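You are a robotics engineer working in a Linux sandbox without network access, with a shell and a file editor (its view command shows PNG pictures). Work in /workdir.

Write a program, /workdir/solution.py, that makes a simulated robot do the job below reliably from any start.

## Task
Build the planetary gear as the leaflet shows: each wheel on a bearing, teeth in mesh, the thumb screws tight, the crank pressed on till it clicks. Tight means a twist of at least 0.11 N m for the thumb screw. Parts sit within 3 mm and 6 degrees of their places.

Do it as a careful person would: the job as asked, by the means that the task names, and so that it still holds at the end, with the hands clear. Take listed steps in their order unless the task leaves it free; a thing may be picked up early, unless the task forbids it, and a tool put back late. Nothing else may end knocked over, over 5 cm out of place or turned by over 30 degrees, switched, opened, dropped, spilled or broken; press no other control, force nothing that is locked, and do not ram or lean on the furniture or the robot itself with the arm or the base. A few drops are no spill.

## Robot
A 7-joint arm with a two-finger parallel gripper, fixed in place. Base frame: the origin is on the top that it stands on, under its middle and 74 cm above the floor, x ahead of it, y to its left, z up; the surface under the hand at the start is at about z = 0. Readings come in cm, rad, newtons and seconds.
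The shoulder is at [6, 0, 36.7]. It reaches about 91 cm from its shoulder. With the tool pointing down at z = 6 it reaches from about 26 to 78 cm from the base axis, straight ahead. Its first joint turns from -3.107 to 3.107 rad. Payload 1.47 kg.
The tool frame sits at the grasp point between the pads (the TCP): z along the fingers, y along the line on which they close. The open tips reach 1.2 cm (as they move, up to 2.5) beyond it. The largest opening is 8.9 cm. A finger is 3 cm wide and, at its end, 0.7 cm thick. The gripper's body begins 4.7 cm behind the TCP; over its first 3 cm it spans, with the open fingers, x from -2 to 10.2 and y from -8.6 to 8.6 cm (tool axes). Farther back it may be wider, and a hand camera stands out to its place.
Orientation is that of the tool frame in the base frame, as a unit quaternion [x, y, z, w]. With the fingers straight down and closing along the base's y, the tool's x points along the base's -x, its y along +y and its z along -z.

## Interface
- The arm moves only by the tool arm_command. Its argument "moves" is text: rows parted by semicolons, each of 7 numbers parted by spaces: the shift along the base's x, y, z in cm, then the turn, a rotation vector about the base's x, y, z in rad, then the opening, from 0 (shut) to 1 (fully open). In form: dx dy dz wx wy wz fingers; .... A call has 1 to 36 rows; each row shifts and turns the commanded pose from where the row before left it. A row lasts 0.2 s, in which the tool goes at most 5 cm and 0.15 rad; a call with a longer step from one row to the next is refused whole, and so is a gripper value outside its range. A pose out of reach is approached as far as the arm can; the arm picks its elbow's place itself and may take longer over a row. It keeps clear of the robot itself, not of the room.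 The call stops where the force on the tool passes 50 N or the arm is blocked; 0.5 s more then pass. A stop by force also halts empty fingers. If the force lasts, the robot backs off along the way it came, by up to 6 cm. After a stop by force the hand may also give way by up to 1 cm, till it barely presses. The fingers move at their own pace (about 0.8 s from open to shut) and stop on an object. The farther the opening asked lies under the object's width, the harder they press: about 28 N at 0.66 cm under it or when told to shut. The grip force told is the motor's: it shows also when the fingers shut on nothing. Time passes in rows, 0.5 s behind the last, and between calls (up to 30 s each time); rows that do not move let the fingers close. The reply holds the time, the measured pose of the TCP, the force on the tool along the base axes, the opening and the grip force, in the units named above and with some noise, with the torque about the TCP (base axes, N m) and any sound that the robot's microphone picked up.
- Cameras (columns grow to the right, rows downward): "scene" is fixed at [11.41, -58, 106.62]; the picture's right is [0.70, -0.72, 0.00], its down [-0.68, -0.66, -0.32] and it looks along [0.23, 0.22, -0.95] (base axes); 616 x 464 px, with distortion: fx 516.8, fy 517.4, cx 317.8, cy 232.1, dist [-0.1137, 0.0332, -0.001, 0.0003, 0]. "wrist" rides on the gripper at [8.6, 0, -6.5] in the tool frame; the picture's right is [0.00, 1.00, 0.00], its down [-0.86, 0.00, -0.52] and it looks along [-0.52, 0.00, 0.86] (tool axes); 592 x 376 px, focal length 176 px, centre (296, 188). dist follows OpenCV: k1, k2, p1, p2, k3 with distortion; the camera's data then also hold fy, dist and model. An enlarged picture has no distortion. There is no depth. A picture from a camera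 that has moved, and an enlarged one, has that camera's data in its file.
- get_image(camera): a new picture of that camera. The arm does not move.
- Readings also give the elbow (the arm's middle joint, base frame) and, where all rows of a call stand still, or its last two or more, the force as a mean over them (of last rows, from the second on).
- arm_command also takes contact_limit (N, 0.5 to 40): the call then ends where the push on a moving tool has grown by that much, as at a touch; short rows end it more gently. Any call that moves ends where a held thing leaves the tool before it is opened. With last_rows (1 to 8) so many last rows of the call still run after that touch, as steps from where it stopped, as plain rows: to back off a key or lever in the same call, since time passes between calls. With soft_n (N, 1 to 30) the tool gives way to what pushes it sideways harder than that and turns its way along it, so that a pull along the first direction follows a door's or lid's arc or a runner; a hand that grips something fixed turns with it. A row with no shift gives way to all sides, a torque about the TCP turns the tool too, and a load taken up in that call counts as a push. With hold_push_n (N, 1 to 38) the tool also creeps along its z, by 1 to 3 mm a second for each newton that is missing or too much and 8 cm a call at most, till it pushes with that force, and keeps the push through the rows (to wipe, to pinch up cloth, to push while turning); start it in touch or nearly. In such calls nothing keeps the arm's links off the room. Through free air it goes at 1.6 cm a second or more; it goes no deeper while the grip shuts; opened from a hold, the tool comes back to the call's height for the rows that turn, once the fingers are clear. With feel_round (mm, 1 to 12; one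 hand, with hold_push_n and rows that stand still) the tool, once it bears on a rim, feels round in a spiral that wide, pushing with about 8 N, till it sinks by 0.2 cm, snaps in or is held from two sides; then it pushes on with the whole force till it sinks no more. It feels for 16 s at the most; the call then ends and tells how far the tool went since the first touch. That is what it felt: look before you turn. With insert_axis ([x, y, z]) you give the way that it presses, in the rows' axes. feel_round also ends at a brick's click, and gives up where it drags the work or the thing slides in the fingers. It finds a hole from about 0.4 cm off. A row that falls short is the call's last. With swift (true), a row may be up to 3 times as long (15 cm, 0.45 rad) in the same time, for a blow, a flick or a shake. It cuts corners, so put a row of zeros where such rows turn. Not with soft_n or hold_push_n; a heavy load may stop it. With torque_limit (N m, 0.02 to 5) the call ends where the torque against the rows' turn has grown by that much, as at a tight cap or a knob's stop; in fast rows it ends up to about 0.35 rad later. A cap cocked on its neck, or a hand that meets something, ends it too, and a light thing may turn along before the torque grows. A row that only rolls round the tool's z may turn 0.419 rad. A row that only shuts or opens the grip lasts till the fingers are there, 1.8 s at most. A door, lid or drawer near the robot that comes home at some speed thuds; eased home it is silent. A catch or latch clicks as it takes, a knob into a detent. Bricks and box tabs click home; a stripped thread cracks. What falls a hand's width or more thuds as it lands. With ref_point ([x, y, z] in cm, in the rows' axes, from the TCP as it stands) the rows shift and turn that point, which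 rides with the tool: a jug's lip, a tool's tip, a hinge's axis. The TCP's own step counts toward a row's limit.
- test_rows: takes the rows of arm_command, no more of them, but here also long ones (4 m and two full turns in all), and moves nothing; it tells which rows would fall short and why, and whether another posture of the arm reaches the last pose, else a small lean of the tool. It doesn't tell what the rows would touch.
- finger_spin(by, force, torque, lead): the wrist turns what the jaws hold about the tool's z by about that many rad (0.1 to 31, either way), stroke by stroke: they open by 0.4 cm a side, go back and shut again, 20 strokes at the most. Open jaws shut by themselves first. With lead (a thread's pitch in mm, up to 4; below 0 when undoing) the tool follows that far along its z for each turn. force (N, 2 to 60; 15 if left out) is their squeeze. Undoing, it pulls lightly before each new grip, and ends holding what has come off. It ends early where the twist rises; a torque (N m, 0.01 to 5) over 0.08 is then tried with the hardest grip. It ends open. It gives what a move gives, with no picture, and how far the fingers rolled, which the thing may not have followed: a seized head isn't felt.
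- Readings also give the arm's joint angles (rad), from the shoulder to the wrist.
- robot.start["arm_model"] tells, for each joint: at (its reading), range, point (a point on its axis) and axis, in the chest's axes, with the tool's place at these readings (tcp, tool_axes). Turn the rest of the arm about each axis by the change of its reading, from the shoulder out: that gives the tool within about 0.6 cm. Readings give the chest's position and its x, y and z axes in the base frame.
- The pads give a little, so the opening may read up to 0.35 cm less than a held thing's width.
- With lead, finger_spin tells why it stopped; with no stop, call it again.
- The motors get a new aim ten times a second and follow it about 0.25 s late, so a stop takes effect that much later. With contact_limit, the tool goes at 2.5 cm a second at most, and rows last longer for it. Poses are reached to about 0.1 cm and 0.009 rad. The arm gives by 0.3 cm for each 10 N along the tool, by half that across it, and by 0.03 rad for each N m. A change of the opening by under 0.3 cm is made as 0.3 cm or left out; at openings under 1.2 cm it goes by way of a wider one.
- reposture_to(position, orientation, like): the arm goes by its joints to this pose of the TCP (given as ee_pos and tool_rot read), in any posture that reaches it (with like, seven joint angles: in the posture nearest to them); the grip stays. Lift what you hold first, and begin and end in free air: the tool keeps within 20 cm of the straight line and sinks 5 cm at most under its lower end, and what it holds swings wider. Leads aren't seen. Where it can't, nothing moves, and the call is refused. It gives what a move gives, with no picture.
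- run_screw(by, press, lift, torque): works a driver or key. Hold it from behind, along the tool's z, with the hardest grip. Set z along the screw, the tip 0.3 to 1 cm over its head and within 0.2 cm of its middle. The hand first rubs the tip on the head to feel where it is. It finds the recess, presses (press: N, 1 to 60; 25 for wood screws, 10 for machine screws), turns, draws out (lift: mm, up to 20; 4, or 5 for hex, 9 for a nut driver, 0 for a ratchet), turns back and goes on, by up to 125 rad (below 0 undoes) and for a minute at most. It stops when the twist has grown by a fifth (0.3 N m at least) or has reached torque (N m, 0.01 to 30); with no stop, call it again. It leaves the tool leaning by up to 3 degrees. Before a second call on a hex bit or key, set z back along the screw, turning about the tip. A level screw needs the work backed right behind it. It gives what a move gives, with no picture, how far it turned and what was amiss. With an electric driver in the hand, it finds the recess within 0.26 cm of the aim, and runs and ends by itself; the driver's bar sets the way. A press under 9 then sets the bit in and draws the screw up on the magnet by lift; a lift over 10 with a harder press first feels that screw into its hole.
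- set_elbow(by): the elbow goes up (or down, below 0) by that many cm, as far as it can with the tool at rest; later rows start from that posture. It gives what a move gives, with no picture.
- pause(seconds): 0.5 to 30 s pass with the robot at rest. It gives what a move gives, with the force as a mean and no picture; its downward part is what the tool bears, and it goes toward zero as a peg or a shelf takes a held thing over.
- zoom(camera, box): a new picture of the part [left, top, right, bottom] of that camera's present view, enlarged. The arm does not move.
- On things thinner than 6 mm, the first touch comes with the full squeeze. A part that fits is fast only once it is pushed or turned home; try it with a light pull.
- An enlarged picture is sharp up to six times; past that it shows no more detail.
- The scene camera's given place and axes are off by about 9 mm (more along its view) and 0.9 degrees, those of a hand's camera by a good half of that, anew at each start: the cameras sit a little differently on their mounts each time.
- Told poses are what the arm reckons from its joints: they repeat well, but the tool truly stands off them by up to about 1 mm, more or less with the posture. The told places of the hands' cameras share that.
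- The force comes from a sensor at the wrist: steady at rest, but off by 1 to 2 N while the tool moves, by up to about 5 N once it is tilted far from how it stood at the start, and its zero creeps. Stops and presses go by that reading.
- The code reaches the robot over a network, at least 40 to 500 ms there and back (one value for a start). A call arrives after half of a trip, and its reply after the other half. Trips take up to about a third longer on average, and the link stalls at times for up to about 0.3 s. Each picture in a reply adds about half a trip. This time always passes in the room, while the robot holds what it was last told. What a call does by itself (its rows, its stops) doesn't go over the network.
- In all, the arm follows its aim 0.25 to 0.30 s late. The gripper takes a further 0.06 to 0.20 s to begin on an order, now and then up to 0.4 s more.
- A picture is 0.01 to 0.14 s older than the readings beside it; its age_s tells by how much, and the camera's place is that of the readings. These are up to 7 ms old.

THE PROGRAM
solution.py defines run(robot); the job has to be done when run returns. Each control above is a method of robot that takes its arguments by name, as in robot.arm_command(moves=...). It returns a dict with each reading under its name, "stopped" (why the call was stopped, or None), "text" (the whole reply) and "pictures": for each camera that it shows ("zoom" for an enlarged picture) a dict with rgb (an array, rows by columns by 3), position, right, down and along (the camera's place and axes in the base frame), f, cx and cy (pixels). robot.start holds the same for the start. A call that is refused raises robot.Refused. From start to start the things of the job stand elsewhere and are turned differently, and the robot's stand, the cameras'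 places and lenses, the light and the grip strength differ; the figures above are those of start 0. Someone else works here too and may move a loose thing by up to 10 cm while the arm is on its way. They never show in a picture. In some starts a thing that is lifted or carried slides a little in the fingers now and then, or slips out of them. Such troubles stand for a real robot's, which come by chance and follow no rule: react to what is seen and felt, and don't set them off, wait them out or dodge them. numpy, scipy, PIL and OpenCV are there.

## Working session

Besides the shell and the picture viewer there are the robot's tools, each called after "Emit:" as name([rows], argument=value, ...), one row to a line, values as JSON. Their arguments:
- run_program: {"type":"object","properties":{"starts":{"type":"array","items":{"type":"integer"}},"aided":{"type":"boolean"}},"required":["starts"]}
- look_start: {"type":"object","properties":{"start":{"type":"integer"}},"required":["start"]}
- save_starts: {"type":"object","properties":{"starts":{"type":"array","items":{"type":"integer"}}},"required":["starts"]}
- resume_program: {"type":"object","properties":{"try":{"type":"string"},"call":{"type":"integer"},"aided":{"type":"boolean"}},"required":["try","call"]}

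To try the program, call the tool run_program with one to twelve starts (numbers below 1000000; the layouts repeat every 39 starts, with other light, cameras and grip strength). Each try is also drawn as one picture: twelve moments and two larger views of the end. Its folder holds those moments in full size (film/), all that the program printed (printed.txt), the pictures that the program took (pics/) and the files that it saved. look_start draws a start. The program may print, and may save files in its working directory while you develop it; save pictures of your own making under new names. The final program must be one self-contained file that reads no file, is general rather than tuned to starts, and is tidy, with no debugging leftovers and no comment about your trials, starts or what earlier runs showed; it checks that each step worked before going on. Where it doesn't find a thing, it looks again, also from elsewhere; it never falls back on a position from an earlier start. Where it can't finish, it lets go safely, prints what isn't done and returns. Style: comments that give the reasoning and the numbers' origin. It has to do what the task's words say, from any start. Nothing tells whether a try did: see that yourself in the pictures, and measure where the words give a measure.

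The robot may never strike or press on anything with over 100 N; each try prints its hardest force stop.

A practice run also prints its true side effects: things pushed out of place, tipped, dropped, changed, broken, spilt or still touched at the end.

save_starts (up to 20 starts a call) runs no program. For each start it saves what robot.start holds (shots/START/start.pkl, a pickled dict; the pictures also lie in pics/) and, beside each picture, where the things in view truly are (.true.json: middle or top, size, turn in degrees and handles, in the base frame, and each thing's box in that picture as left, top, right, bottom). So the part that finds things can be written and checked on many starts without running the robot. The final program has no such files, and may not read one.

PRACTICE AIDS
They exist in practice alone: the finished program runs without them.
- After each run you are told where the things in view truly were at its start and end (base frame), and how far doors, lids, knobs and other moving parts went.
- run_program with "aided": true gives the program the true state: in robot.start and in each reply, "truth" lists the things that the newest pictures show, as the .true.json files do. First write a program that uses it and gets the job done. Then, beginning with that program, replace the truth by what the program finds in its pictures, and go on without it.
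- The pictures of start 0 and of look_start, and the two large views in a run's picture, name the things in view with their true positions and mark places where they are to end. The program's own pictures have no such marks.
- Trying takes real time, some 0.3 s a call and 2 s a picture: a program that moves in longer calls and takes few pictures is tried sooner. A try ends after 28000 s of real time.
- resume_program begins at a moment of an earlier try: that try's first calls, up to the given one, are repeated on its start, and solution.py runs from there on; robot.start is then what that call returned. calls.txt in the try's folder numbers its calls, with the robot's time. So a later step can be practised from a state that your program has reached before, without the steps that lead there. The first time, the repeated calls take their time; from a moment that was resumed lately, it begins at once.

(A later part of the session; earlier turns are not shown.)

```bash
cd /workdir; cat src/40_view.py src/45_findkit.py src/46_survey.py
```

```text
# ---------------------------------------------------------------- pictures

class View:
    """A picture with its camera. Pixel coordinates count from the picture's corner."""

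    def __init__(self, picture, mount=np.zeros(6), gains=np.ones(3)):
        self.picture, self.gains = picture, gains
        self.told = shift(picture["position"])
        self.told[:3, :3] = np.stack([picture[k] for k in ("right", "down", "along")], 1)
        self.size = np.array(picture["rgb"].shape[1::-1], float)
        self.focal = np.array([picture["f"], picture.get("fy", picture["f"])])
        self.centre = np.array([picture["cx"], picture["cy"]])
        self.correct(mount)

    def correct(self, mount):
        self.camera = self.told @ twist(mount)
        self.eye = self.camera[:3, 3]

    def project(self, points):
        p = (np.asarray(points, float) - self.eye) @ self.camera[:3, :3]
        xy = p[..., :2] / np.maximum(p[..., 2:], 1e-3)
        if "dist" in self.picture:
            k1, k2 = self.picture["dist"][:2]
            r2 = np.minimum((xy ** 2).sum(-1, keepdims=True), 1.0)
            xy = xy * (1 + k1 * r2 + k2 * r2 ** 2)
        return self.centre + self.focal * xy

    def ray(self, pixel):
        return unit(self.camera[:3, :3] @ np.r_[(pixel - self.centre) / self.focal, 1])

    def holds(self, pixels, margin=2):
        return ((pixels > margin) & (pixels < self.size - margin)).all(-1)

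    def scale(self, point):
        """Pixels to the cm at a point."""
        return self.focal[0] / ((point - self.eye) @ self.camera[:3, 2])

    def rgb(self):
        balanced = (self.picture["rgb"] * self.gains).astype(np.float32)
        return cv2.GaussianBlur(balanced, (0, 0), 0.6)

    def light(self):
        return log_light(self.rgb)

    def from_above(self, image, frame, box, z, cell):
        """The image laid on the plane z of a frame (rows along y), and where it is known."""
        pixels = self.project(apply(frame, plane_grid(box, z, cell)))
        return sample(image, pixels), self.holds(pixels)


def plane_grid(box, z, cell):
    x, y = np.meshgrid(np.arange(box[0], box[1], cell), np.arange(box[2], box[3], cell))
    return np.stack([x, y, np.full(x.shape, z)], -1)


def sample(image, pixels):
    at = np.clip(pixels - 0.5, -1e4, 1e4).astype(np.float32)
    return cv2.remap(image, at[..., 0], at[..., 1], cv2.INTER_LINEAR, borderMode=cv2.BORDER_REPLICATE)


def log_light(rgb):
    """Brightness on a scale on which contrasts do not depend on the exposure."""
    return np.log(rgb.mean(-1) + 12).astype(np.float32)


def colourfulness(rgb, kind):
    """Saturation where the hue is that of the part, falling to zero for other hues."""
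    r, g, b = np.moveaxis(rgb, -1, 0)
    u, v = r - (g + b) / 2, (g - b) * 0.866
    hue, spread = HUES[kind]
    off = abs(wrap(np.arctan2(v, u) - rad(hue))) / rad(spread)
    return (np.hypot(u, v) / (rgb.max(-1) + 10) * np.clip(3 - 2 * off, 0, 1)).astype(np.float32)


def find_edges(image, pixels, normals, reach, sign):
    """Along each normal, the place and height of the strongest step within `reach` pixels.

    sign is 1 where the image rises along the normal, -1 where it falls, 0 for either."""
    along = np.arange(-reach - 1.5, reach + 1.6, 0.5)
    profile = sample(image, pixels[:, None] + along[None, :, None] * normals[:, None])
    steps, along = profile[:, 4:] - profile[:, :-4], along[2:-2]
    sign = np.broadcast_to(sign, len(pixels))[:, None]
    steps = np.where(sign == 0, abs(steps), steps * sign)
    best = np.argmax(steps[:, 1:-1] * np.exp(-0.5 * (along[1:-1] / reach) ** 2), 1) + 1
    before, peak, after = (steps[np.arange(len(best)), best + k] for k in (-1, 0, 1))
    between = np.clip(0.5 * (before - after) / np.minimum(before - 2 * peak + after, -1e-6), -1, 1)
    return pixels + (along[best] + 0.5 * between)[:, None] * normals, peak


def rim(view, T, radius, z, sign, centre=(0, 0), count=48):
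    """A circle in the frame T: its points, their outward normals in the picture, and the sign."""
    points = polar(radius, angles(count), z) + (*centre[:2], 0)
    pixels = view.project(apply(T, points))
    tangents = np.roll(pixels, -1, 0) - np.roll(pixels, 1, 0)
    normals = tangents[:, ::-1] * [1, -1] / norm(tangents, axis=1, keepdims=True)
    normals *= np.sign((normals * (pixels - pixels.mean(0))).sum())
    return points, normals, np.full(count, sign)


def joined(curves):
    return [np.concatenate(column) for column in zip(*curves)]


def silhouette(view, T, pieces, zoom=1.0):
    mask = np.zeros((view.size[::-1] * zoom).astype(int), np.uint8)
    for piece in pieces:
        hull = cv2.convexHull(((view.project(apply(T, piece)) * zoom - 0.5) * 16).astype(np.int32))
        cv2.fillConvexPoly(mask, hull, 1, shift=4)
    return mask


def outline(view, T, pieces, sign, whole=None, spacing=4):
    """Like rim, for the outline of a union of convex pieces, which may be part of a whole."""
    points, normals = [], []
    for piece in pieces:
        pixels = view.project(apply(T, piece))
        order = cv2.convexHull(pixels.astype(np.float32), returnPoints=False).ravel()
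        a, b = order, np.roll(order, -1)
        sides = pixels[b] - pixels[a]
        lengths = np.maximum(norm(sides, axis=1), 1e-6)
        ends = np.cumsum(lengths)
        at = np.arange(spacing / 2, min(ends[-1], 4000), spacing)
        side = np.searchsorted(ends, at)
        share = (1 - (ends[side] - at) / lengths[side])[:, None]
        points.append(piece[a[side]] * (1 - share) + piece[b[side]] * share)
        normals.append((sides[:, ::-1] * [1, -1] / lengths[:, None])[side])
    points, normals = np.vstack(points), np.vstack(normals)
    beyond = view.project(apply(T, points)) + 2.5 * normals
    bare = sample(silhouette(view, T, whole or pieces), beyond[None])[0] == 0
    return points[bare], normals[bare], np.full(bare.sum(), sign)


def fit_edges(cues, place, x, spread, reaches):
    """Moves a model till its curves lie on the edges in the pictures.

    place(x) gives the model's pose. A cue is a view, an image of it, curves(view, pose) and the
    least step in that image that counts as an edge. x is held to its first value with the
    standard deviations `spread`. Returns x and the share of the curves' points that ended
    within 1.5 pixels of an edge."""
    x0, misses = np.array(x, float), np.ones(1)
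    for reach in reaches:
        T, found, total = place(x), [], 0
        for view, image, curves, least_step in cues:
            points, normals, signs = curves(view, T)
            pixels = view.project(apply(T, points))
            seen = view.holds(pixels)
            if not seen.any():
                continue
            edges, steps = find_edges(image, pixels[seen], normals[seen], reach, signs[seen])
            clear = steps > least_step
            found.append((view, points[seen][clear], edges[clear], normals[seen][clear]))
            total += seen.sum()
        if sum(len(f[1]) for f in found) < 12:
            return x, 0.0

        def distances(x):
            T = place(x)
            return np.concatenate([((v.project(apply(T, p)) - e) * n).sum(1) for v, p, e, n in found])

        def residuals(x):
            # Cauchy weights; neighbouring points err alike, so the prior counts threefold.
            d, soft = distances(x), max(0.7, reach / 3)
            return np.r_[np.sign(d) * soft * np.sqrt(np.log1p((d / soft) ** 2)), 3 * (x - x0) / spread]

        x = least_squares(residuals, x, x_scale=spread, max_nfev=8).x
        misses = abs(distances(x))
    place(x)
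    return x, (misses < 1.5).sum() / total


# ---------------------------------------------------------------- finding the kit

def rough_kit_frames(view):
    """Likely poses of the kit, best first: a dark mat with a lighter plate and a white track."""
    cell, world, window = 0.5, (-110, 110, -110, 110), (-36, 36, -36, 36)
    layers = []
    for z, blur in ((MAT_TOP, 8), (TRACK_TOP, 2)):
        light, known = view.from_above(view.light, np.eye(4), world, z, cell)
        layers.append(np.clip(light - cv2.GaussianBlur(light, (0, 0), blur), -0.15, 0.15) * known)
    radius = norm(plane_grid((-8, 8.1, -8, 8.1), 0, cell), axis=-1)
    track = (abs(radius - np.mean(TRACK_RADII)) < 0.35).astype(np.float32)
    beside = (abs(abs(radius - np.mean(TRACK_RADII)) - 0.9) < 0.3).astype(np.float32)
    round_score = cv2.filter2D(layers[1], -1, track / track.sum() - beside / beside.sum())
    grid, frames = plane_grid(window, 0, cell), []
    for yaw in angles(120):
        at = apply(turn(-yaw * Z), grid)
        dark = inside(MAT, at) & ~inside(MAT, at, -2.0)
        bright = inside(MAT, at, 2.0) & ~inside(MAT, at)
        marks = inside(RACK, at) | inside(LABEL, at)
        kernel = bright / bright.sum() - dark / dark.sum() + 0.4 * marks / marks.sum()
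        score = cv2.filter2D(layers[0], -1, kernel.astype(np.float32)) + round_score
        row, column = np.unravel_index(score.argmax(), score.shape)
        frames.append((score[row, column], world[0] + column * cell, world[2] + row * cell, yaw))
    best = []
    for score, x, y, yaw in sorted(frames, reverse=True):
        if all(np.hypot(x - b[1], y - b[2]) > 5 or abs(wrap(yaw - b[3])) > 0.3 for b in best):
            best.append((score, x, y, yaw))
    return [(score, shift(x, y, 0) @ turn(yaw * Z)) for score, x, y, yaw in best[:3]]


def track_curves(view, T):
    return joined([rim(view, T, radius, TRACK_TOP, sign, count=72)
                   for radius, sign in zip(TRACK_RADII, (1, -1))])


def pin_curves(view, T):
    return joined([rim(view, T, PIN_HOLE, PIN_TOP, 1, pin, 36) for pin in PINS])


def socket_curves(view, T):
    """The mouth of a socket of the rack, with T at its bottom."""
    return joined([rim(view, T, RACK_HOLE, RACK_DEPTH, 1, count=36), rim(view, T, RACK_BOSS, RACK_DEPTH, 0, count=36)])


def grey_cues(views, *curve_sets):
    return [(view, view.light, curves, 0.03) for view in views for curves in curve_sets]


def level(frame, x):
    """The frame moved by x, y, z and a turn about the vertical."""
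    return frame @ shift(x[:3]) @ turn(x[3] * Z)


def fit_camera(views, kit):
    """The camera's seat, the kit's pose and the share of edges that agree with them."""
    spread = np.r_[0.5, 0.5, 0.8, 0.015, 0.015, 0.015, 1, 1, 0.1, 0.1]

    def place(x):
        for view in views:
            view.correct(x[:6])
        return level(kit, x[6:])

    def brightness_of_holes(yaw):
        holes = apply(place(x) @ turn(yaw * Z), (PINS[:, None] + polar(0.15, angles(8), PIN_TOP)))
        return sum(sample(view.light, view.project(holes)).mean() for view in views)

    x, _ = fit_edges(grey_cues(views, track_curves), place, np.zeros(10), spread, (24, 16, 10, 6, 3))
    kit = kit @ shift(x[6:9]) @ turn(min(np.arange(-0.2, 0.2, 0.01), key=brightness_of_holes) * Z)
    x[6:] = 0
    x, share = fit_edges(grey_cues(views, track_curves, pin_curves), place, x, spread, (4, 3, 2, 2))
    return x[:6], place(x), share


# ---------------------------------------------------------------- finding the loose parts

class Thing:
    """Something loose: a part whose pose has been measured, or as yet only a patch in the survey."""

    def __init__(self, kind, pose, solid=None, merit=1.0):
        self.kind, self.pose, self.merit = kind, pose, merit
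        self.measured = solid is None
        self.solid = SOLIDS[kind] if solid is None else solid

    @property
    def points(self):
        return apply(self.pose, np.vstack(self.solid))

    def distance(self, point):
        """How far a point lies outside the thing as seen from above; negative within it."""
        hull = cv2.convexHull(self.points[:, :2].astype(np.float32))
        return -cv2.pointPolygonTest(hull, (float(point[0]), float(point[1])), True)

    @property
    def middle(self):
        points = self.points
        return (points.min(0) + points.max(0)) / 2


# One enlarged picture of a tile resolves 0.7 mm, a third of the pitch of a screw's knurl.
TILES = [(x, x + 16, y, y + 22) for y, xs in ((-25, (-37, -21, -5, 11, 27)), (-3, (27, 11, -5, -21, -37)))
         for x in xs]
# The table beyond those, where a dropped part may roll to.
OUTER_TILES = [(x, x + 16, y, y + 22) for x in (-53, 43) for y in (-25, -3)]
# Area of a part seen from above in cm2, and the greatest height that it may reach.
PATCHES = {"planet": (9.5, 3.2), "spacer": (1.8, 3.1), "sun": (13, 7.6), "ring": (42, 3.2),
           "carrier": (22, 2.2), "crank": (10, 3.6)}


def disc(radius):
    return cv2.getStructuringElement(cv2.MORPH_ELLIPSE, (2 * int(radius) + 1,) * 2)


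def saturation(rgb):
    return 1 - (rgb.min(-1) + 10) / (rgb.max(-1) + 10)


class Survey:
    """Maps of the table, in the kit frame, of the parts' colours and of fine grey detail."""

    BOX, CELL, LEVEL = (-53, 59, -25, 19), 1 / 16, 1.6

    def __init__(self, kit):
        self.kit = kit
        self.grid = plane_grid(self.BOX, self.LEVEL, self.CELL)
        self.maps = {name: np.zeros(self.grid.shape[:2], np.float32)
                     for name in (*PATCHES, "stripes", "seal")}

    def furniture(self, view):
        """Where the picture shows the mat's own fittings and edges, or the robot's stand."""
        pieces = edges_of(MAT, 0, MAT_TOP) + [block(LABEL, MAT_TOP, MAT_TOP), block(RACK, MAT_TOP, 1.15),
                                              block((-50, 55, -35, TABLE_EDGE), 0, 0)]
        pieces += [cylinder(RACK_BOSS, MAT_TOP, RACK_TOP, at) for at in RACK_SOCKETS]
        pieces += [cylinder(0.3, MAT_TOP, 2.0, at) for at in SPACER_PEGS]
        mask = silhouette(view, self.kit, pieces)
        stand = box_points(*STAND, 3)
        stand = stand[(stand - view.eye) @ view.camera[:3, 2] > 3]
        return mask | silhouette(view, np.eye(4), [stand]) if len(stand) > 2 else mask

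    def add(self, tile, view, base, built):
        """Enters a tile, leaving out the base plate's edges and pins and the parts built on it."""
        box = np.array(tile) + [-2, 2, -2, 2]
        flat = functools.partial(view.from_above, frame=self.kit, box=box, z=self.LEVEL, cell=self.CELL)
        gear = silhouette(view, base, edges_of(PLATE, MAT_TOP, PLATE_TOP) + SOLIDS["base"][1:])
        parts = np.zeros_like(gear)
        for part in built:
            parts |= silhouette(view, base @ part.pose, part.solid)
        loose, free = (cv2.dilate(flat(mask)[0], disc(0.3 / self.CELL)) == 0
                       for mask in (parts, parts | gear | self.furniture(view) | (saturation(view.rgb) > 0.3)))
        light, known = flat(view.light)
        layers = {kind: flat(colourfulness(view.rgb, kind))[0] for kind in PATCHES}
        layers["stripes"] = knurl(light, 1 / self.CELL, (known & free).astype(np.float32))
        layers["seal"] = seal(light, 1 / self.CELL)
        margin = int(2 / self.CELL)
        column, row = ((np.array(tile[::2]) - self.BOX[::2]) / self.CELL).astype(int)
        for name, layer in layers.items():
            layer = (layer * (known & loose))[margin:-margin, margin:-margin]
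            self.maps[name][row:row + layer.shape[0], column:column + layer.shape[1]] = layer

    def patch(self, kind, outline, height, merit):
        middle = outline.mean(0) * [1, 1, 0]
        if middle[0] > MAT[1] + 4.5 or middle[1] > MAT[3] + 3:
            # The sheets behind the mat and the row of spares beside it have like colours.
            merit, height = 0.2 * min(merit, 1), min(height, 3.0)
        elif kind == "crank":   # its black knob may stick out to either side
            outline = (outline[:, None] + polar(2.8, angles(8))).reshape(-1, 3)
        return Thing(kind, self.kit @ shift(middle), [prism(outline - middle, 0, height)], merit)

    def things(self):
        found = []
        for kind, (area, height) in PATCHES.items():
            mask = cv2.morphologyEx((self.maps[kind] > 0.33).astype(np.uint8), cv2.MORPH_CLOSE, disc(2))
            count, labels, stats, _ = cv2.connectedComponentsWithStats(mask)
            for label in range(1, count):
                share = stats[label, cv2.CC_STAT_AREA] * self.CELL ** 2 / area
                if (share > 0.3 or share * area > 3) and (kind != "spacer" or share < 2.7):
                    points = self.grid[labels == label].astype(np.float32)
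                    hull = points[cv2.convexHull(points[:, :2].copy(), returnPoints=False).ravel()]
                    found.append(self.patch(kind, hull, height, min(share, 1 / share)))
        taken = np.zeros(self.grid.shape[:2], bool)
        for kind, name, least in (("bearing", "seal", 0.57), ("screw", "stripes", 0.021)):
            score = self.maps[name]
            peaks = np.argwhere((score == cv2.dilate(score, np.ones((15, 15)))) & (score > least))
            for row, column in sorted(peaks, key=lambda at: -score[tuple(at)])[:12]:
                if not taken[row, column]:
                    at = self.grid[row, column]
                    taken |= norm(self.grid - at, axis=-1) < 1.8
                    found.append(self.patch(kind, at + polar(1.25, angles(12)), 2.8, score[row, column] / least))
        return found


def knurl(light, scale, free=1.0):
    """How densely light and dark lines lie side by side; a lone edge gives little."""
    lines = cv2.GaussianBlur(light, (0, 0), 0.03 * scale) - cv2.GaussianBlur(light, (0, 0), 0.1 * scale)
    return cv2.GaussianBlur(np.minimum(abs(lines), 0.06) * free, (0, 0), 0.45 * scale)


def seal(light, scale):
    """Likeness to the face of a bearing: a dark seal between two steel rings."""
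    radius = norm(plane_grid((-1.1, 1.11, -1.1, 1.11), 0, 1 / scale), axis=-1)
    dark = (radius > SEAL[0]) & (radius < SEAL[1])
    steel = (radius > 0.4) & (radius < 1.08) & ~dark
    area = (dark | steel).astype(np.float32)
    pattern = (steel / steel.sum() - dark / dark.sum()).astype(np.float32)
    mean, square = (cv2.filter2D(image, -1, area / area.sum()) for image in (light, light ** 2))
    return cv2.filter2D(light, -1, pattern) / (2 * np.sqrt(np.maximum(square - mean ** 2, 0)) + 0.05)
```

```bash
cd /workdir; cat src/47_measure.py src/50_map.py src/55_grasps.py
```

```text
# ---------------------------------------------------------------- measuring a part's pose

LYING = turn(PI / 2 * Y)
# How a part can rest: turns of its frame, and how many headings of each differ.
TILTS = [turn(polar(0.27, a)) for a in angles(6)]
RESTS = {
    "planet": [T @ turn(a * Z) for T in [np.eye(4)] + TILTS for a in angles(3, PI / 6)]
              + [turn(a * Z) @ LYING @ turn(PI / 12 * Z) for a in angles(8, PI)],
    "sun": [T @ turn(a * Z) for T in [np.eye(4)] + TILTS for a in angles(3, PI / 6)]
           + [turn(a * Z) @ turn(1.8 * Y) @ turn(PI / 12 * Z) for a in angles(16)],
    "ring": [np.eye(4)],
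    "carrier": [turn(a * Z) for a in angles(12, 2 * PI / 3)],
    "spacer": [np.eye(4)] + [turn(a * Z) @ LYING for a in angles(12, PI)],
    "screw": [np.eye(4), DOWN] + [turn(a * Z) @ turn(lean * Y) for a in angles(30) for lean in (PI / 2, 1.12)],
    "crank": [turn(a * Z) @ turn(roll * X) for a in angles(30) for roll in (0, PI / 2)],
}


def floors_near(kit, point, margin):
    """The heights of what a thing within `margin` of the point may lie on: table, mat or plate."""
    at = apply(inv(kit), point)
    floors = {0.0: not inside(MAT, at, -margin), MAT_TOP: inside(MAT, at, margin), PLATE_TOP: inside(PLATE, at, margin + 1)}
    return kit[2, 3] + np.array([height for height, there in floors.items() if there])


def blob(view, image, point, reach):
    """The mask of the largest patch of the image within `reach` of a point, or None."""
    scale = view.scale(point)
    mask = cv2.morphologyEx((image > 0.33).astype(np.uint8), cv2.MORPH_CLOSE, disc(0.08 * scale))
    mask = cv2.morphologyEx(mask, cv2.MORPH_OPEN, disc(0.09 * scale))
    _, labels = cv2.connectedComponents(mask)
    near = cv2.circle(np.zeros_like(mask), tuple(int(v) for v in view.project(point)), int(reach * scale), 1, -1)
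    counts = np.bincount(labels[(near & mask) > 0], minlength=1)
    if counts.max() < 0.3 * scale ** 2:
        return None
    mask = (labels == counts.argmax()).astype(np.uint8)
    return cv2.drawContours(mask, cv2.findContours(mask, cv2.RETR_EXTERNAL, cv2.CHAIN_APPROX_SIMPLE)[0], -1, 1, -1)


def centroid(mask):
    moments = cv2.moments(mask, binaryImage=True)
    return np.array([moments["m10"], moments["m01"]]) / max(moments["m00"], 1) + 0.5


def meeting_point(views, pixels, near):
    """Where the rays through the pixels meet; `near` settles what they leave open."""
    across = [np.eye(3) - np.outer(ray, ray) for ray in map(View.ray, views, pixels)]
    return np.linalg.solve(sum(across) + 1e-3 * np.eye(3),
                           sum(A @ view.eye for A, view in zip(across, views)) + 1e-3 * near)


def overlap(views, masks, T, pieces):
    drawn = [silhouette(view, T, pieces, mask.shape[1] / view.size[0]) for view, mask in zip(views, masks)]
    return np.mean([(a & b).sum() / max((a | b).sum(), 1) for a, b in zip(drawn, masks)])


def seal_curves(view, T):
    return joined([rim(view, T, radius, 0.7, sign) for radius, sign in zip(SEAL, (-1, 1))])


def part_cues(kind, view):
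    if kind == "bearing":
        return [(view, view.light, seal_curves, 0.05)]
    if kind == "screw":   # polished steel may be lighter or darker than what is behind it
        return [(view, view.light, lambda v, T: outline(v, T, SHAPES[kind], 0), 0.05)]
    whole = SOLIDS[kind] if kind == "crank" else None
    cues = [(view, colourfulness(view.rgb, kind), lambda v, T: outline(v, T, SHAPES[kind], -1, whole), 0.1)]
    if kind == "crank":
        cues.append((view, view.light, lambda v, T: outline(v, T, KNOB, 1, whole), 0.05))
    return cues


def unhidden(cue, cover):
    """The cue without the points that a mask of nearer things covers."""
    view, image, curves, least_step = cue
    cover = cv2.dilate(cover, disc(5))

    def free_curves(view, T):
        found = curves(view, T)
        if not len(found[0]):
            return found
        free = sample(cover, view.project(apply(T, found[0]))[None])[0] == 0
        return [column[free] for column in found]

    return view, image, free_curves, least_step


def refine(cues, T, pivot, spread, reaches):
    """The pose near T that fits the cues, and the share of edges that agree with it.

    spread is how far T may be off along and about the axes of the frame `pivot`."""
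    def place(x):
        return pivot @ twist(x) @ inv(pivot) @ T

    x, share = fit_edges(cues, place, np.zeros(6), np.array(spread, float), reaches)
    return place(x), share


def squared_up(kind, cues, T, share, floors):
    """A part that fits about as well standing or lying level does so, on what is under it."""
    axis, middle = T[:3, 2], Thing(kind, T).middle
    standing = abs(axis[2]) > 0.7
    off = swing(axis, Z * np.sign(axis[2]) if standing else unit(axis * [1, 1, 0]))
    span = np.ptp(np.vstack(SHAPES[kind]), axis=0).max()
    if norm(off) > 0.4 / span or (kind == "crank" and not standing):
        return T
    flat = about(middle, off) @ T
    above = min(Thing(kind, flat).points[:, 2].min() - floors, key=abs)
    if abs(above) < 0.45:   # the arm's own reckoning may be off by a millimetre
        flat = shift(0, 0, np.clip(above, -0.08, 0.08) - above) @ flat
    flat, flat_share = refine(cues, flat, shift(middle), (0.3, 0.3, 0.003, 1e-4, 1e-4, 0.1), (6, 4, 3, 2))
    return flat if flat_share > share - 0.2 else T


def ring_phase(views, T):
    """The ring's pose with a tooth along x: their ridges are light, the gaps between them dark."""
    around = angles(720)
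    ridges = apply(T, polar(np.array([[5.45], [5.6]]), around[None] + np.zeros((2, 1)), 1.5))
    total = 0
    for view in views:
        pixels = view.project(ridges)
        blue = sample(view.rgb[..., 2] - view.rgb[..., 0], pixels)
        seen = view.holds(pixels)
        total += ((blue - blue[seen].mean()) * seen * np.exp(36j * around)).sum()
    return T @ turn(np.angle(total) / 36 * Z)


def planet_way_up(views, T):
    """A planet's outline is the same from both faces; its underside has the wider hole."""
    def rim_contrast(S):
        total = 0
        for view in views:
            from_above = apply(inv(S), view.eye)[2] > 0.7
            points, normals, _ = rim(view, S, *((PLANET_BORE, 1.4) if from_above else (PLANET_POCKET, 0)), 0)
            total += find_edges(view.light, view.project(apply(S, points)), normals, 3, 0)[1].mean()
        return total

    return max(T, T @ about((0, 0, 0.7), PI * X), key=rim_contrast)


def bearing_poses(views, near):
    pixels = []
    for view in views:
        box, z = (near[0] - 3, near[0] + 3, near[1] - 3, near[1] + 3), 1.6
        score = seal(view.from_above(view.light, np.eye(4), box, z, 0.04)[0], 25)
        pixels.append(view.project(plane_grid(box, z, 0.04).reshape(-1, 3)[score.argmax()]))
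    return [(1.0, shift(meeting_point(views, pixels, near) - 0.7 * Z))]


def rough_poses(kind, views, near):
    """The few poses whose silhouettes cover the part's patches best, each with that share."""
    pieces, zoom = SHAPES[kind], 0.25
    reach = norm(np.ptp(np.vstack(pieces), axis=0)[:2]) / 2.5 + 0.5
    masks = [blob(view, colourfulness(view.rgb, kind), near, reach) for view in views]
    if any(mask is None for mask in masks):
        return []
    target = meeting_point(views, [centroid(mask) for mask in masks], near)
    masks = [cv2.resize(mask, None, fx=zoom, fy=zoom, interpolation=cv2.INTER_AREA) for mask in masks]

    def centred(R):
        T = shift(target - Thing(kind, R, pieces).middle) @ R
        drawn = [centroid(silhouette(view, T, pieces, zoom)) / zoom for view in views]
        T = shift(target - meeting_point(views, drawn, near)) @ T
        return overlap(views, masks, T, pieces), T

    poses = []
    for best in sorted(map(centred, RESTS[kind]), key=first, reverse=True)[:3]:
        for step in (0.1, 0.1, 0.05, 0.025):
            for way in np.vstack([np.eye(3), -np.eye(3)]):
                best = max(best, centred(turn(step * way) @ best[1]), key=first)
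        poses.append(best)
    if kind == "crank":   # its green part looks the same from both faces
        poses = [(covered, min((T, T @ about((0, 0, 0.635), PI * X)), key=lambda S: sum(
            view.light[silhouette(view, S, KNOB) > 0].sum() / max(silhouette(view, S, KNOB).sum(), 1)
            for view in views))) for covered, T in poses]
    return poses


class Knurl:
    """Finds a thumb screw by its lines, as its polished steel may be as grey as the mat: the knurl
    runs along the screw, and the thread makes the shank look busy."""

    HEAD = (0, 0, 2.0)

    def __init__(self, views, near, covers=None):
        self.views, self.fields = views, []
        for i, view in enumerate(views):
            dy, dx = np.gradient(view.light)
            blurred = cv2.GaussianBlur(np.dstack([dx * dx - dy * dy, 2 * dx * dy, dx * dx + dy * dy]),
                                       (0, 0), 0.035 * view.scale(near))
            grain = 3 * np.median(blurred[..., 2]) + 3e-5
            field = blurred / (blurred[..., 2:] + grain * np.array([1, 1, 6])) * (saturation(view.rgb) < 0.4)[..., None]
            self.fields.append((field * (1 if covers is None else 1 - covers[i][..., None])).astype(np.float32))

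    @staticmethod
    def pattern(view, T):
        """Pixels, with weights for the direction of the lines there and for their presence."""
        facing = heading(apply(inv(T), view.eye) - Knurl.HEAD)
        round_it = facing + np.arcsin(np.linspace(-0.93, 0.93, 14))
        side, head, shank = polar(1, facing + PI / 2), np.linspace(1.57, 2.45, 6), np.linspace(0.1, 1.1, 8)
        groups = [(polar(0.95, round_it, z), 1, 0) for z in head]
        groups += [(polar(0.95, round_it, z), -0.8, 0) for z in (1.33, 1.43, 2.59, 2.69)]
        groups += [(np.outer([-r, r], side) + z * Z, -0.8, 0) for r in (1.08, 1.2) for z in head]
        groups += [(np.outer([-0.15, 0, 0.15], side) + z * Z, 0, 1.5) for z in shank]
        groups += [(np.outer([-0.42, 0.42], side) + z * Z, 0, -1.2) for z in shank[:5]]
        groups += [(np.outer([-0.15, 0, 0.15], side) - 0.2 * Z, 0, -1.2)]
        points = apply(T, np.vstack([group[0] for group in groups]))
        lined, busy = np.vstack([np.tile(group[1:], (len(group[0]), 1)) for group in groups]).T
        pixels = view.project(points)
        way = (view.project(points + 0.1 * T[:3, 2]) - pixels) @ [1, 1j]
        doubled = -lined * (way / np.maximum(abs(way), 1e-6)) ** 2
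        return pixels, np.c_[doubled.real, doubled.imag, busy] / 120

    def scores(self, T, offsets=np.zeros((1, 3))):
        total, head = 0, apply(T, self.HEAD)
        for view, field in zip(self.views, self.fields):
            pixels, expected = self.pattern(view, T)
            moves = view.project(head + offsets) - view.project(head)
            total = total + (sample(field, pixels + moves[:, None]) * expected).sum((1, 2))
        return total / len(self.views)

    def refine(self, T, pivot, spread):
        """Like refine for edges; the grade is about 0.85 for a screw in full view."""
        spread = np.array(spread, float)
        free = spread > 1e-3

        def place(x):
            six = np.zeros(6)
            six[free] = x * spread[free]
            return pivot @ twist(six) @ inv(pivot) @ T

        x = np.zeros(free.sum())
        for size in (1.0, 0.4):
            x = minimize(lambda x: 0.004 * x @ x - self.scores(place(x))[0], x, method="Nelder-Mead",
                         options=dict(initial_simplex=x + size * np.vstack([np.eye(len(x)), 0 * x]) - 0.2 * size,
                                      xatol=0.03, fatol=5e-4)).x
        return place(x), self.scores(place(x))[0]

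    def search(self, near, kit):
        offsets = plane_grid((-1.5, 1.51, -1.5, 1.51), 0, 0.15).reshape(-1, 3)
        tries = []
        for rest in RESTS["screw"]:
            for floor in floors_near(kit, near, 2.0):
                T = shift(*(near - apply(rest, self.HEAD))[:2], floor - Thing("screw", rest).points[:, 2].min()) @ rest
                scores = self.scores(T, offsets)
                T = shift(offsets[scores.argmax()]) @ T
                if floor in floors_near(kit, apply(T, self.HEAD), 0.3):
                    tries.append((scores.max(), T))
        fits = [self.refine(T, shift(apply(T, self.HEAD)), (0.15, 0.15, 0.04, 0, 0, 0.15))
                for _, T in sorted(tries, key=first, reverse=True)[:4]]
        T, grade = max(fits, key=lambda fit: fit[1], default=(shift(near), 0.0))
        # It may also lie aslant, across an edge.
        aslant, better = self.refine(T, shift(apply(T, self.HEAD)), (0.1, 0.1, 0.2, 0.15, 0.15, 0.05))
        return (aslant, better) if better > grade + 0.06 else (T, grade)


def measure(kind, views, near, kit):
    """The pose of the part of that kind near a point, and a grade up to 1 for how well it fits."""
    if kind == "screw":
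        return Knurl(views, near).search(near, kit)
    cues = [cue for view in views for cue in part_cues(kind, view)]
    fits = []
    for covered, T in bearing_poses(views, near) if kind == "bearing" else rough_poses(kind, views, near):
        T, share = refine(cues, T, shift(Thing(kind, T).middle), (0.3, 0.3, 0.4, 0.15, 0.15, 0.15), (9, 6, 4, 3, 2, 2))
        fits.append(((covered + share) / 2, share, T))
    if not fits:
        return None, 0.0
    grade, share, T = max(fits, key=first)
    T = squared_up(kind, cues, T, share, floors_near(kit, near, 2.0))
    if kind == "spacer" and T[2, 2] < -0.7:   # its ends are alike
        T = T @ about((0, 0, 1.105), PI * X)
    if kind in ("ring", "planet"):
        T = (ring_phase if kind == "ring" else planet_way_up)(views, T)
    return T, grade


# ---------------------------------------------------------------- what stands in the way

POST = cylinder(5, 0, 90, (-10, 15))
COLUMN = cylinder(7.5, 0, 45, (6, 0))
LEAFLET_SLOPE, LEAFLET_TOP = 1.25, 25.0        # they lean back by about 45 degrees


class Heights:
    """The top of whatever stands on each square millimetre of the table.

    The hand comes from above, so a pose that is clear of this map can be reached and left
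    straight up."""

    BOX, CELL = (-85, 60, -50, 60), 0.1
    AROUND = np.vstack([polar(1, angles(8)), np.zeros((1, 3))])

    def __init__(self, kit, leaflet_foot):
        """leaflet_foot(x) is the y in the kit frame at which the leaflets meet the table."""
        self.kit, self.to_kit = kit, inv(kit)
        x, y = (np.arange(a, b, self.CELL) for a, b in (self.BOX[:2], self.BOX[2:]))
        ramp = (y[:, None] - leaflet_foot(x)[None, :]) * LEAFLET_SLOPE
        self.grid = np.clip(ramp, 0, LEAFLET_TOP).astype(np.float32)
        self.add(np.eye(4), [box_points(*STAND, 50), POST, COLUMN])
        self.add(kit, [block(MAT, 0, MAT_TOP), block(RACK, 0, 1.15)]
                 + [cylinder(RACK_BOSS, 0, RACK_TOP, at) for at in RACK_SOCKETS]
                 + [cylinder(0.35, 0, 2.1, at) for at in BEARING_PEGS + SPACER_PEGS])

    def cells(self, points):
        return (apply(self.to_kit, points)[..., :2] - self.BOX[::2]) / self.CELL

    def add(self, T, pieces):
        for piece in pieces:
            points = apply(T, piece)
            hull = cv2.convexHull(np.round(self.cells(points)).astype(np.int32))
            x0, y0 = np.maximum(hull.min((0, 1)), 0)
            x1, y1 = hull.max((0, 1)) + 1
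            window = self.grid[y0:max(y1, 0), x0:max(x1, 0)]
            if window.size:
                layer = np.zeros_like(window)
                cv2.fillConvexPoly(layer, hull - (x0, y0), float((points[:, 2] - self.kit[2, 3]).max()))
                np.maximum(window, layer, out=window)

    def clear(self, point, radius):
        cv2.circle(self.grid, tuple(int(round(v)) for v in self.cells(point)), int(radius / self.CELL), 0, -1)

    def copy(self):
        other = object.__new__(Heights)
        other.__dict__.update(self.__dict__, grid=self.grid.copy())
        return other

    def gap(self, points, margin):
        """How far the points are above everything within `margin` sideways of them."""
        cells = np.round(self.cells(points[:, None] + margin * self.AROUND)).astype(int)
        x, y = (np.clip(cells[..., i], 0, self.grid.shape[1 - i] - 1) for i in (0, 1))
        return (points[:, 2] - self.kit[2, 3] - self.grid[y, x].max(1)).min()

    def room(self, T, openings):
        """The widest of a few sideways margins that the fingers have at T; 0 if they have none."""
        fingers, body = (apply(T, np.vstack(p)) for p in zip(*(hand_points(round(o, 1)) for o in openings)))
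        for margin in (1.0, 0.5, 0.25, 0.12):
            if self.gap(fingers, margin) > -0.02 and self.gap(body, 0.6 + margin) > 0.6 + margin:
                return margin
        return 0.0

    def lets_pass(self, T, points):
        return self.gap(apply(T, points), 1.2) > 1.2

    def free_spots(self, radius):
        """Places on the mat with nothing but bare mat within the radius, and how much more."""
        bare = cv2.distanceTransform((abs(self.grid - MAT_TOP) < 0.01).astype(np.uint8), cv2.DIST_L2, 5) * self.CELL
        spots = apply(self.kit, plane_grid(MAT, MAT_TOP, 2.0).reshape(-1, 3))
        x, y = np.round(self.cells(spots)).astype(int).T
        return spots[bare[y, x] > radius], bare[y, x][bare[y, x] > radius] - radius


# ---------------------------------------------------------------- grasps

# pose: of the tool, in the part's frame; up: the way in, likewise; plumb: along the part's axis.
Grasp = collections.namedtuple("Grasp", "pose width up cost plumb")

# For a standing part: where the finger tips go, the heading of the closing axis, the width and
# a cost. Wheels are taken between two teeth, so that each pad bears on two and squares them;
# the ring by its wall, with the inner pad on the teeth 15 degrees to either side.
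STANDING = {
    "bearing": [((0, 0, 0.1), a, 2.2, 0) for a in angles(24)],
    "planet": [((0, 0, z), a + PI / 12, 4.06, 2 * z - 0.3) for a in angles(12) for z in (0.15, 0.55)],
    "sun": [((0, 0, 3.0), a, 2.0, 0) for a in angles(24)],
    "ring": [(polar(5.74, a, z), a + flip, 1.62, z - 0.45) for a in angles(18) + PI / 36
             for flip in (0, PI) for z in (0.45, 0.85)],
    "spacer": [((0, 0, z), a, 1.3, 2 * z - 1.9) for a in angles(24) for z in (0.95, 1.35)],
    "carrier": [(polar(r, a, 0.1), a + side, 2.0, 2 * (r - 3.3)) for a in angles(3)
                for side in (PI / 2, -PI / 2) for r in (3.3, 3.9)],
    "screw": [((0, 0, 1.55), a, 1.9, 0) for a in angles(24)],
    "crank": [((0, 0, 0.12), side, 2.55, 0) for side in (PI / 2, -PI / 2)],
}
# For a lying part: points on the axis of its round stretch, and its width there.
ON_ITS_SIDE = {
    "bearing": ([(0, 0, 0.35)], 2.2),
    "planet": ([(0, 0, 0.7), (0, 0, 1.4)], 4.06),
    "sun": ([(0, 0, 3.4), (0, 0, 4.4)], 2.0),
    "spacer": ([(0, 0, z) for z in (1.1, 1.5, 0.7, 1.85, 0.35)], 1.3),
    "screw": ([(0, 0, z) for z in (2.0, 2.35, 1.65)], 1.9),
    "crank": ([(4.95, 0, z) for z in (3.0, 3.5)], 1.52),
}


def pinch(low, up, closing, width, lean, slide=0.0):
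    """The tool leaning about its closing axis, with the lowest of its pads at `low`."""
    along = apply(turn(lean * closing), -up)
    R = np.eye(4)
    R[:3, :3] = np.stack([np.cross(closing, along), closing, along], 1)
    corner = PAD_HALF - PAD_CORNER
    x = -np.sign(R[:3, 0] @ up) * corner * min(1, abs(lean) / 0.35) + slide
    rise = PAD_CORNER + (corner - abs(x)) * abs(np.sin(lean))
    return shift(low + rise * up) @ R @ shift(-x, 0, PAD_CORNER - tip_reach(width))


def grasps_of(thing):
    """The ways to take a part as it lies, the plainest first."""
    kind, up, found = thing.kind, thing.pose[2, :3], []
    if abs(up[2]) > 0.7:
        up = Z * np.sign(up[2])
        top = np.vstack(SHAPES[kind])[:, 2].max()
        for low, angle, width, cost in STANDING[kind]:
            low = np.array(low) if up[2] > 0 else np.r_[low[:2], top - 0.12]
            for lean, slide in [(0, 0), (0, 0.8), (0, -0.8)] + [(s * a, 0) for a in (0.2, 0.35, 0.55, 0.8) for s in (1, -1)]:
                found.append(Grasp(pinch(low, up, polar(1, angle), width, lean, slide), width, up,
                                   cost + 3 * abs(lean) + abs(slide), lean == 0 and up[2] > 0))
    elif kind in ON_ITS_SIDE:
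        up = unit(up * [1, 1, 0])
        points, width = ON_ITS_SIDE[kind]
        for (order, point), side, lean, spare in itertools.product(
                enumerate(points), (1, -1), rad([0, 15, -15, 30, -30, 45, -45, 52, -52, 60, -60]), (0.14, 0.35)):
            low = np.array(point) - min(width / 2 - spare, 1.0) * up
            found.append(Grasp(pinch(low, up, side * np.cross(Z, up), width, lean), width, up,
                               0.2 * order + abs(lean) + 4 * spare, False))
    return sorted(found, key=lambda grasp: grasp.cost)


def resting(kind, up, spot, yaw):
    """The pose of a part that lies on a spot with its own direction `up` upwards."""
    R = turn(yaw * Z) @ (DOWN if up[2] < -0.99 else turn(swing(up, Z)))
    points = Thing(kind, R).points
    middle = (points.min(0) + points.max(0)) / 2
    return shift(spot - np.r_[middle[:2], points[:, 2].min()]) @ R
```

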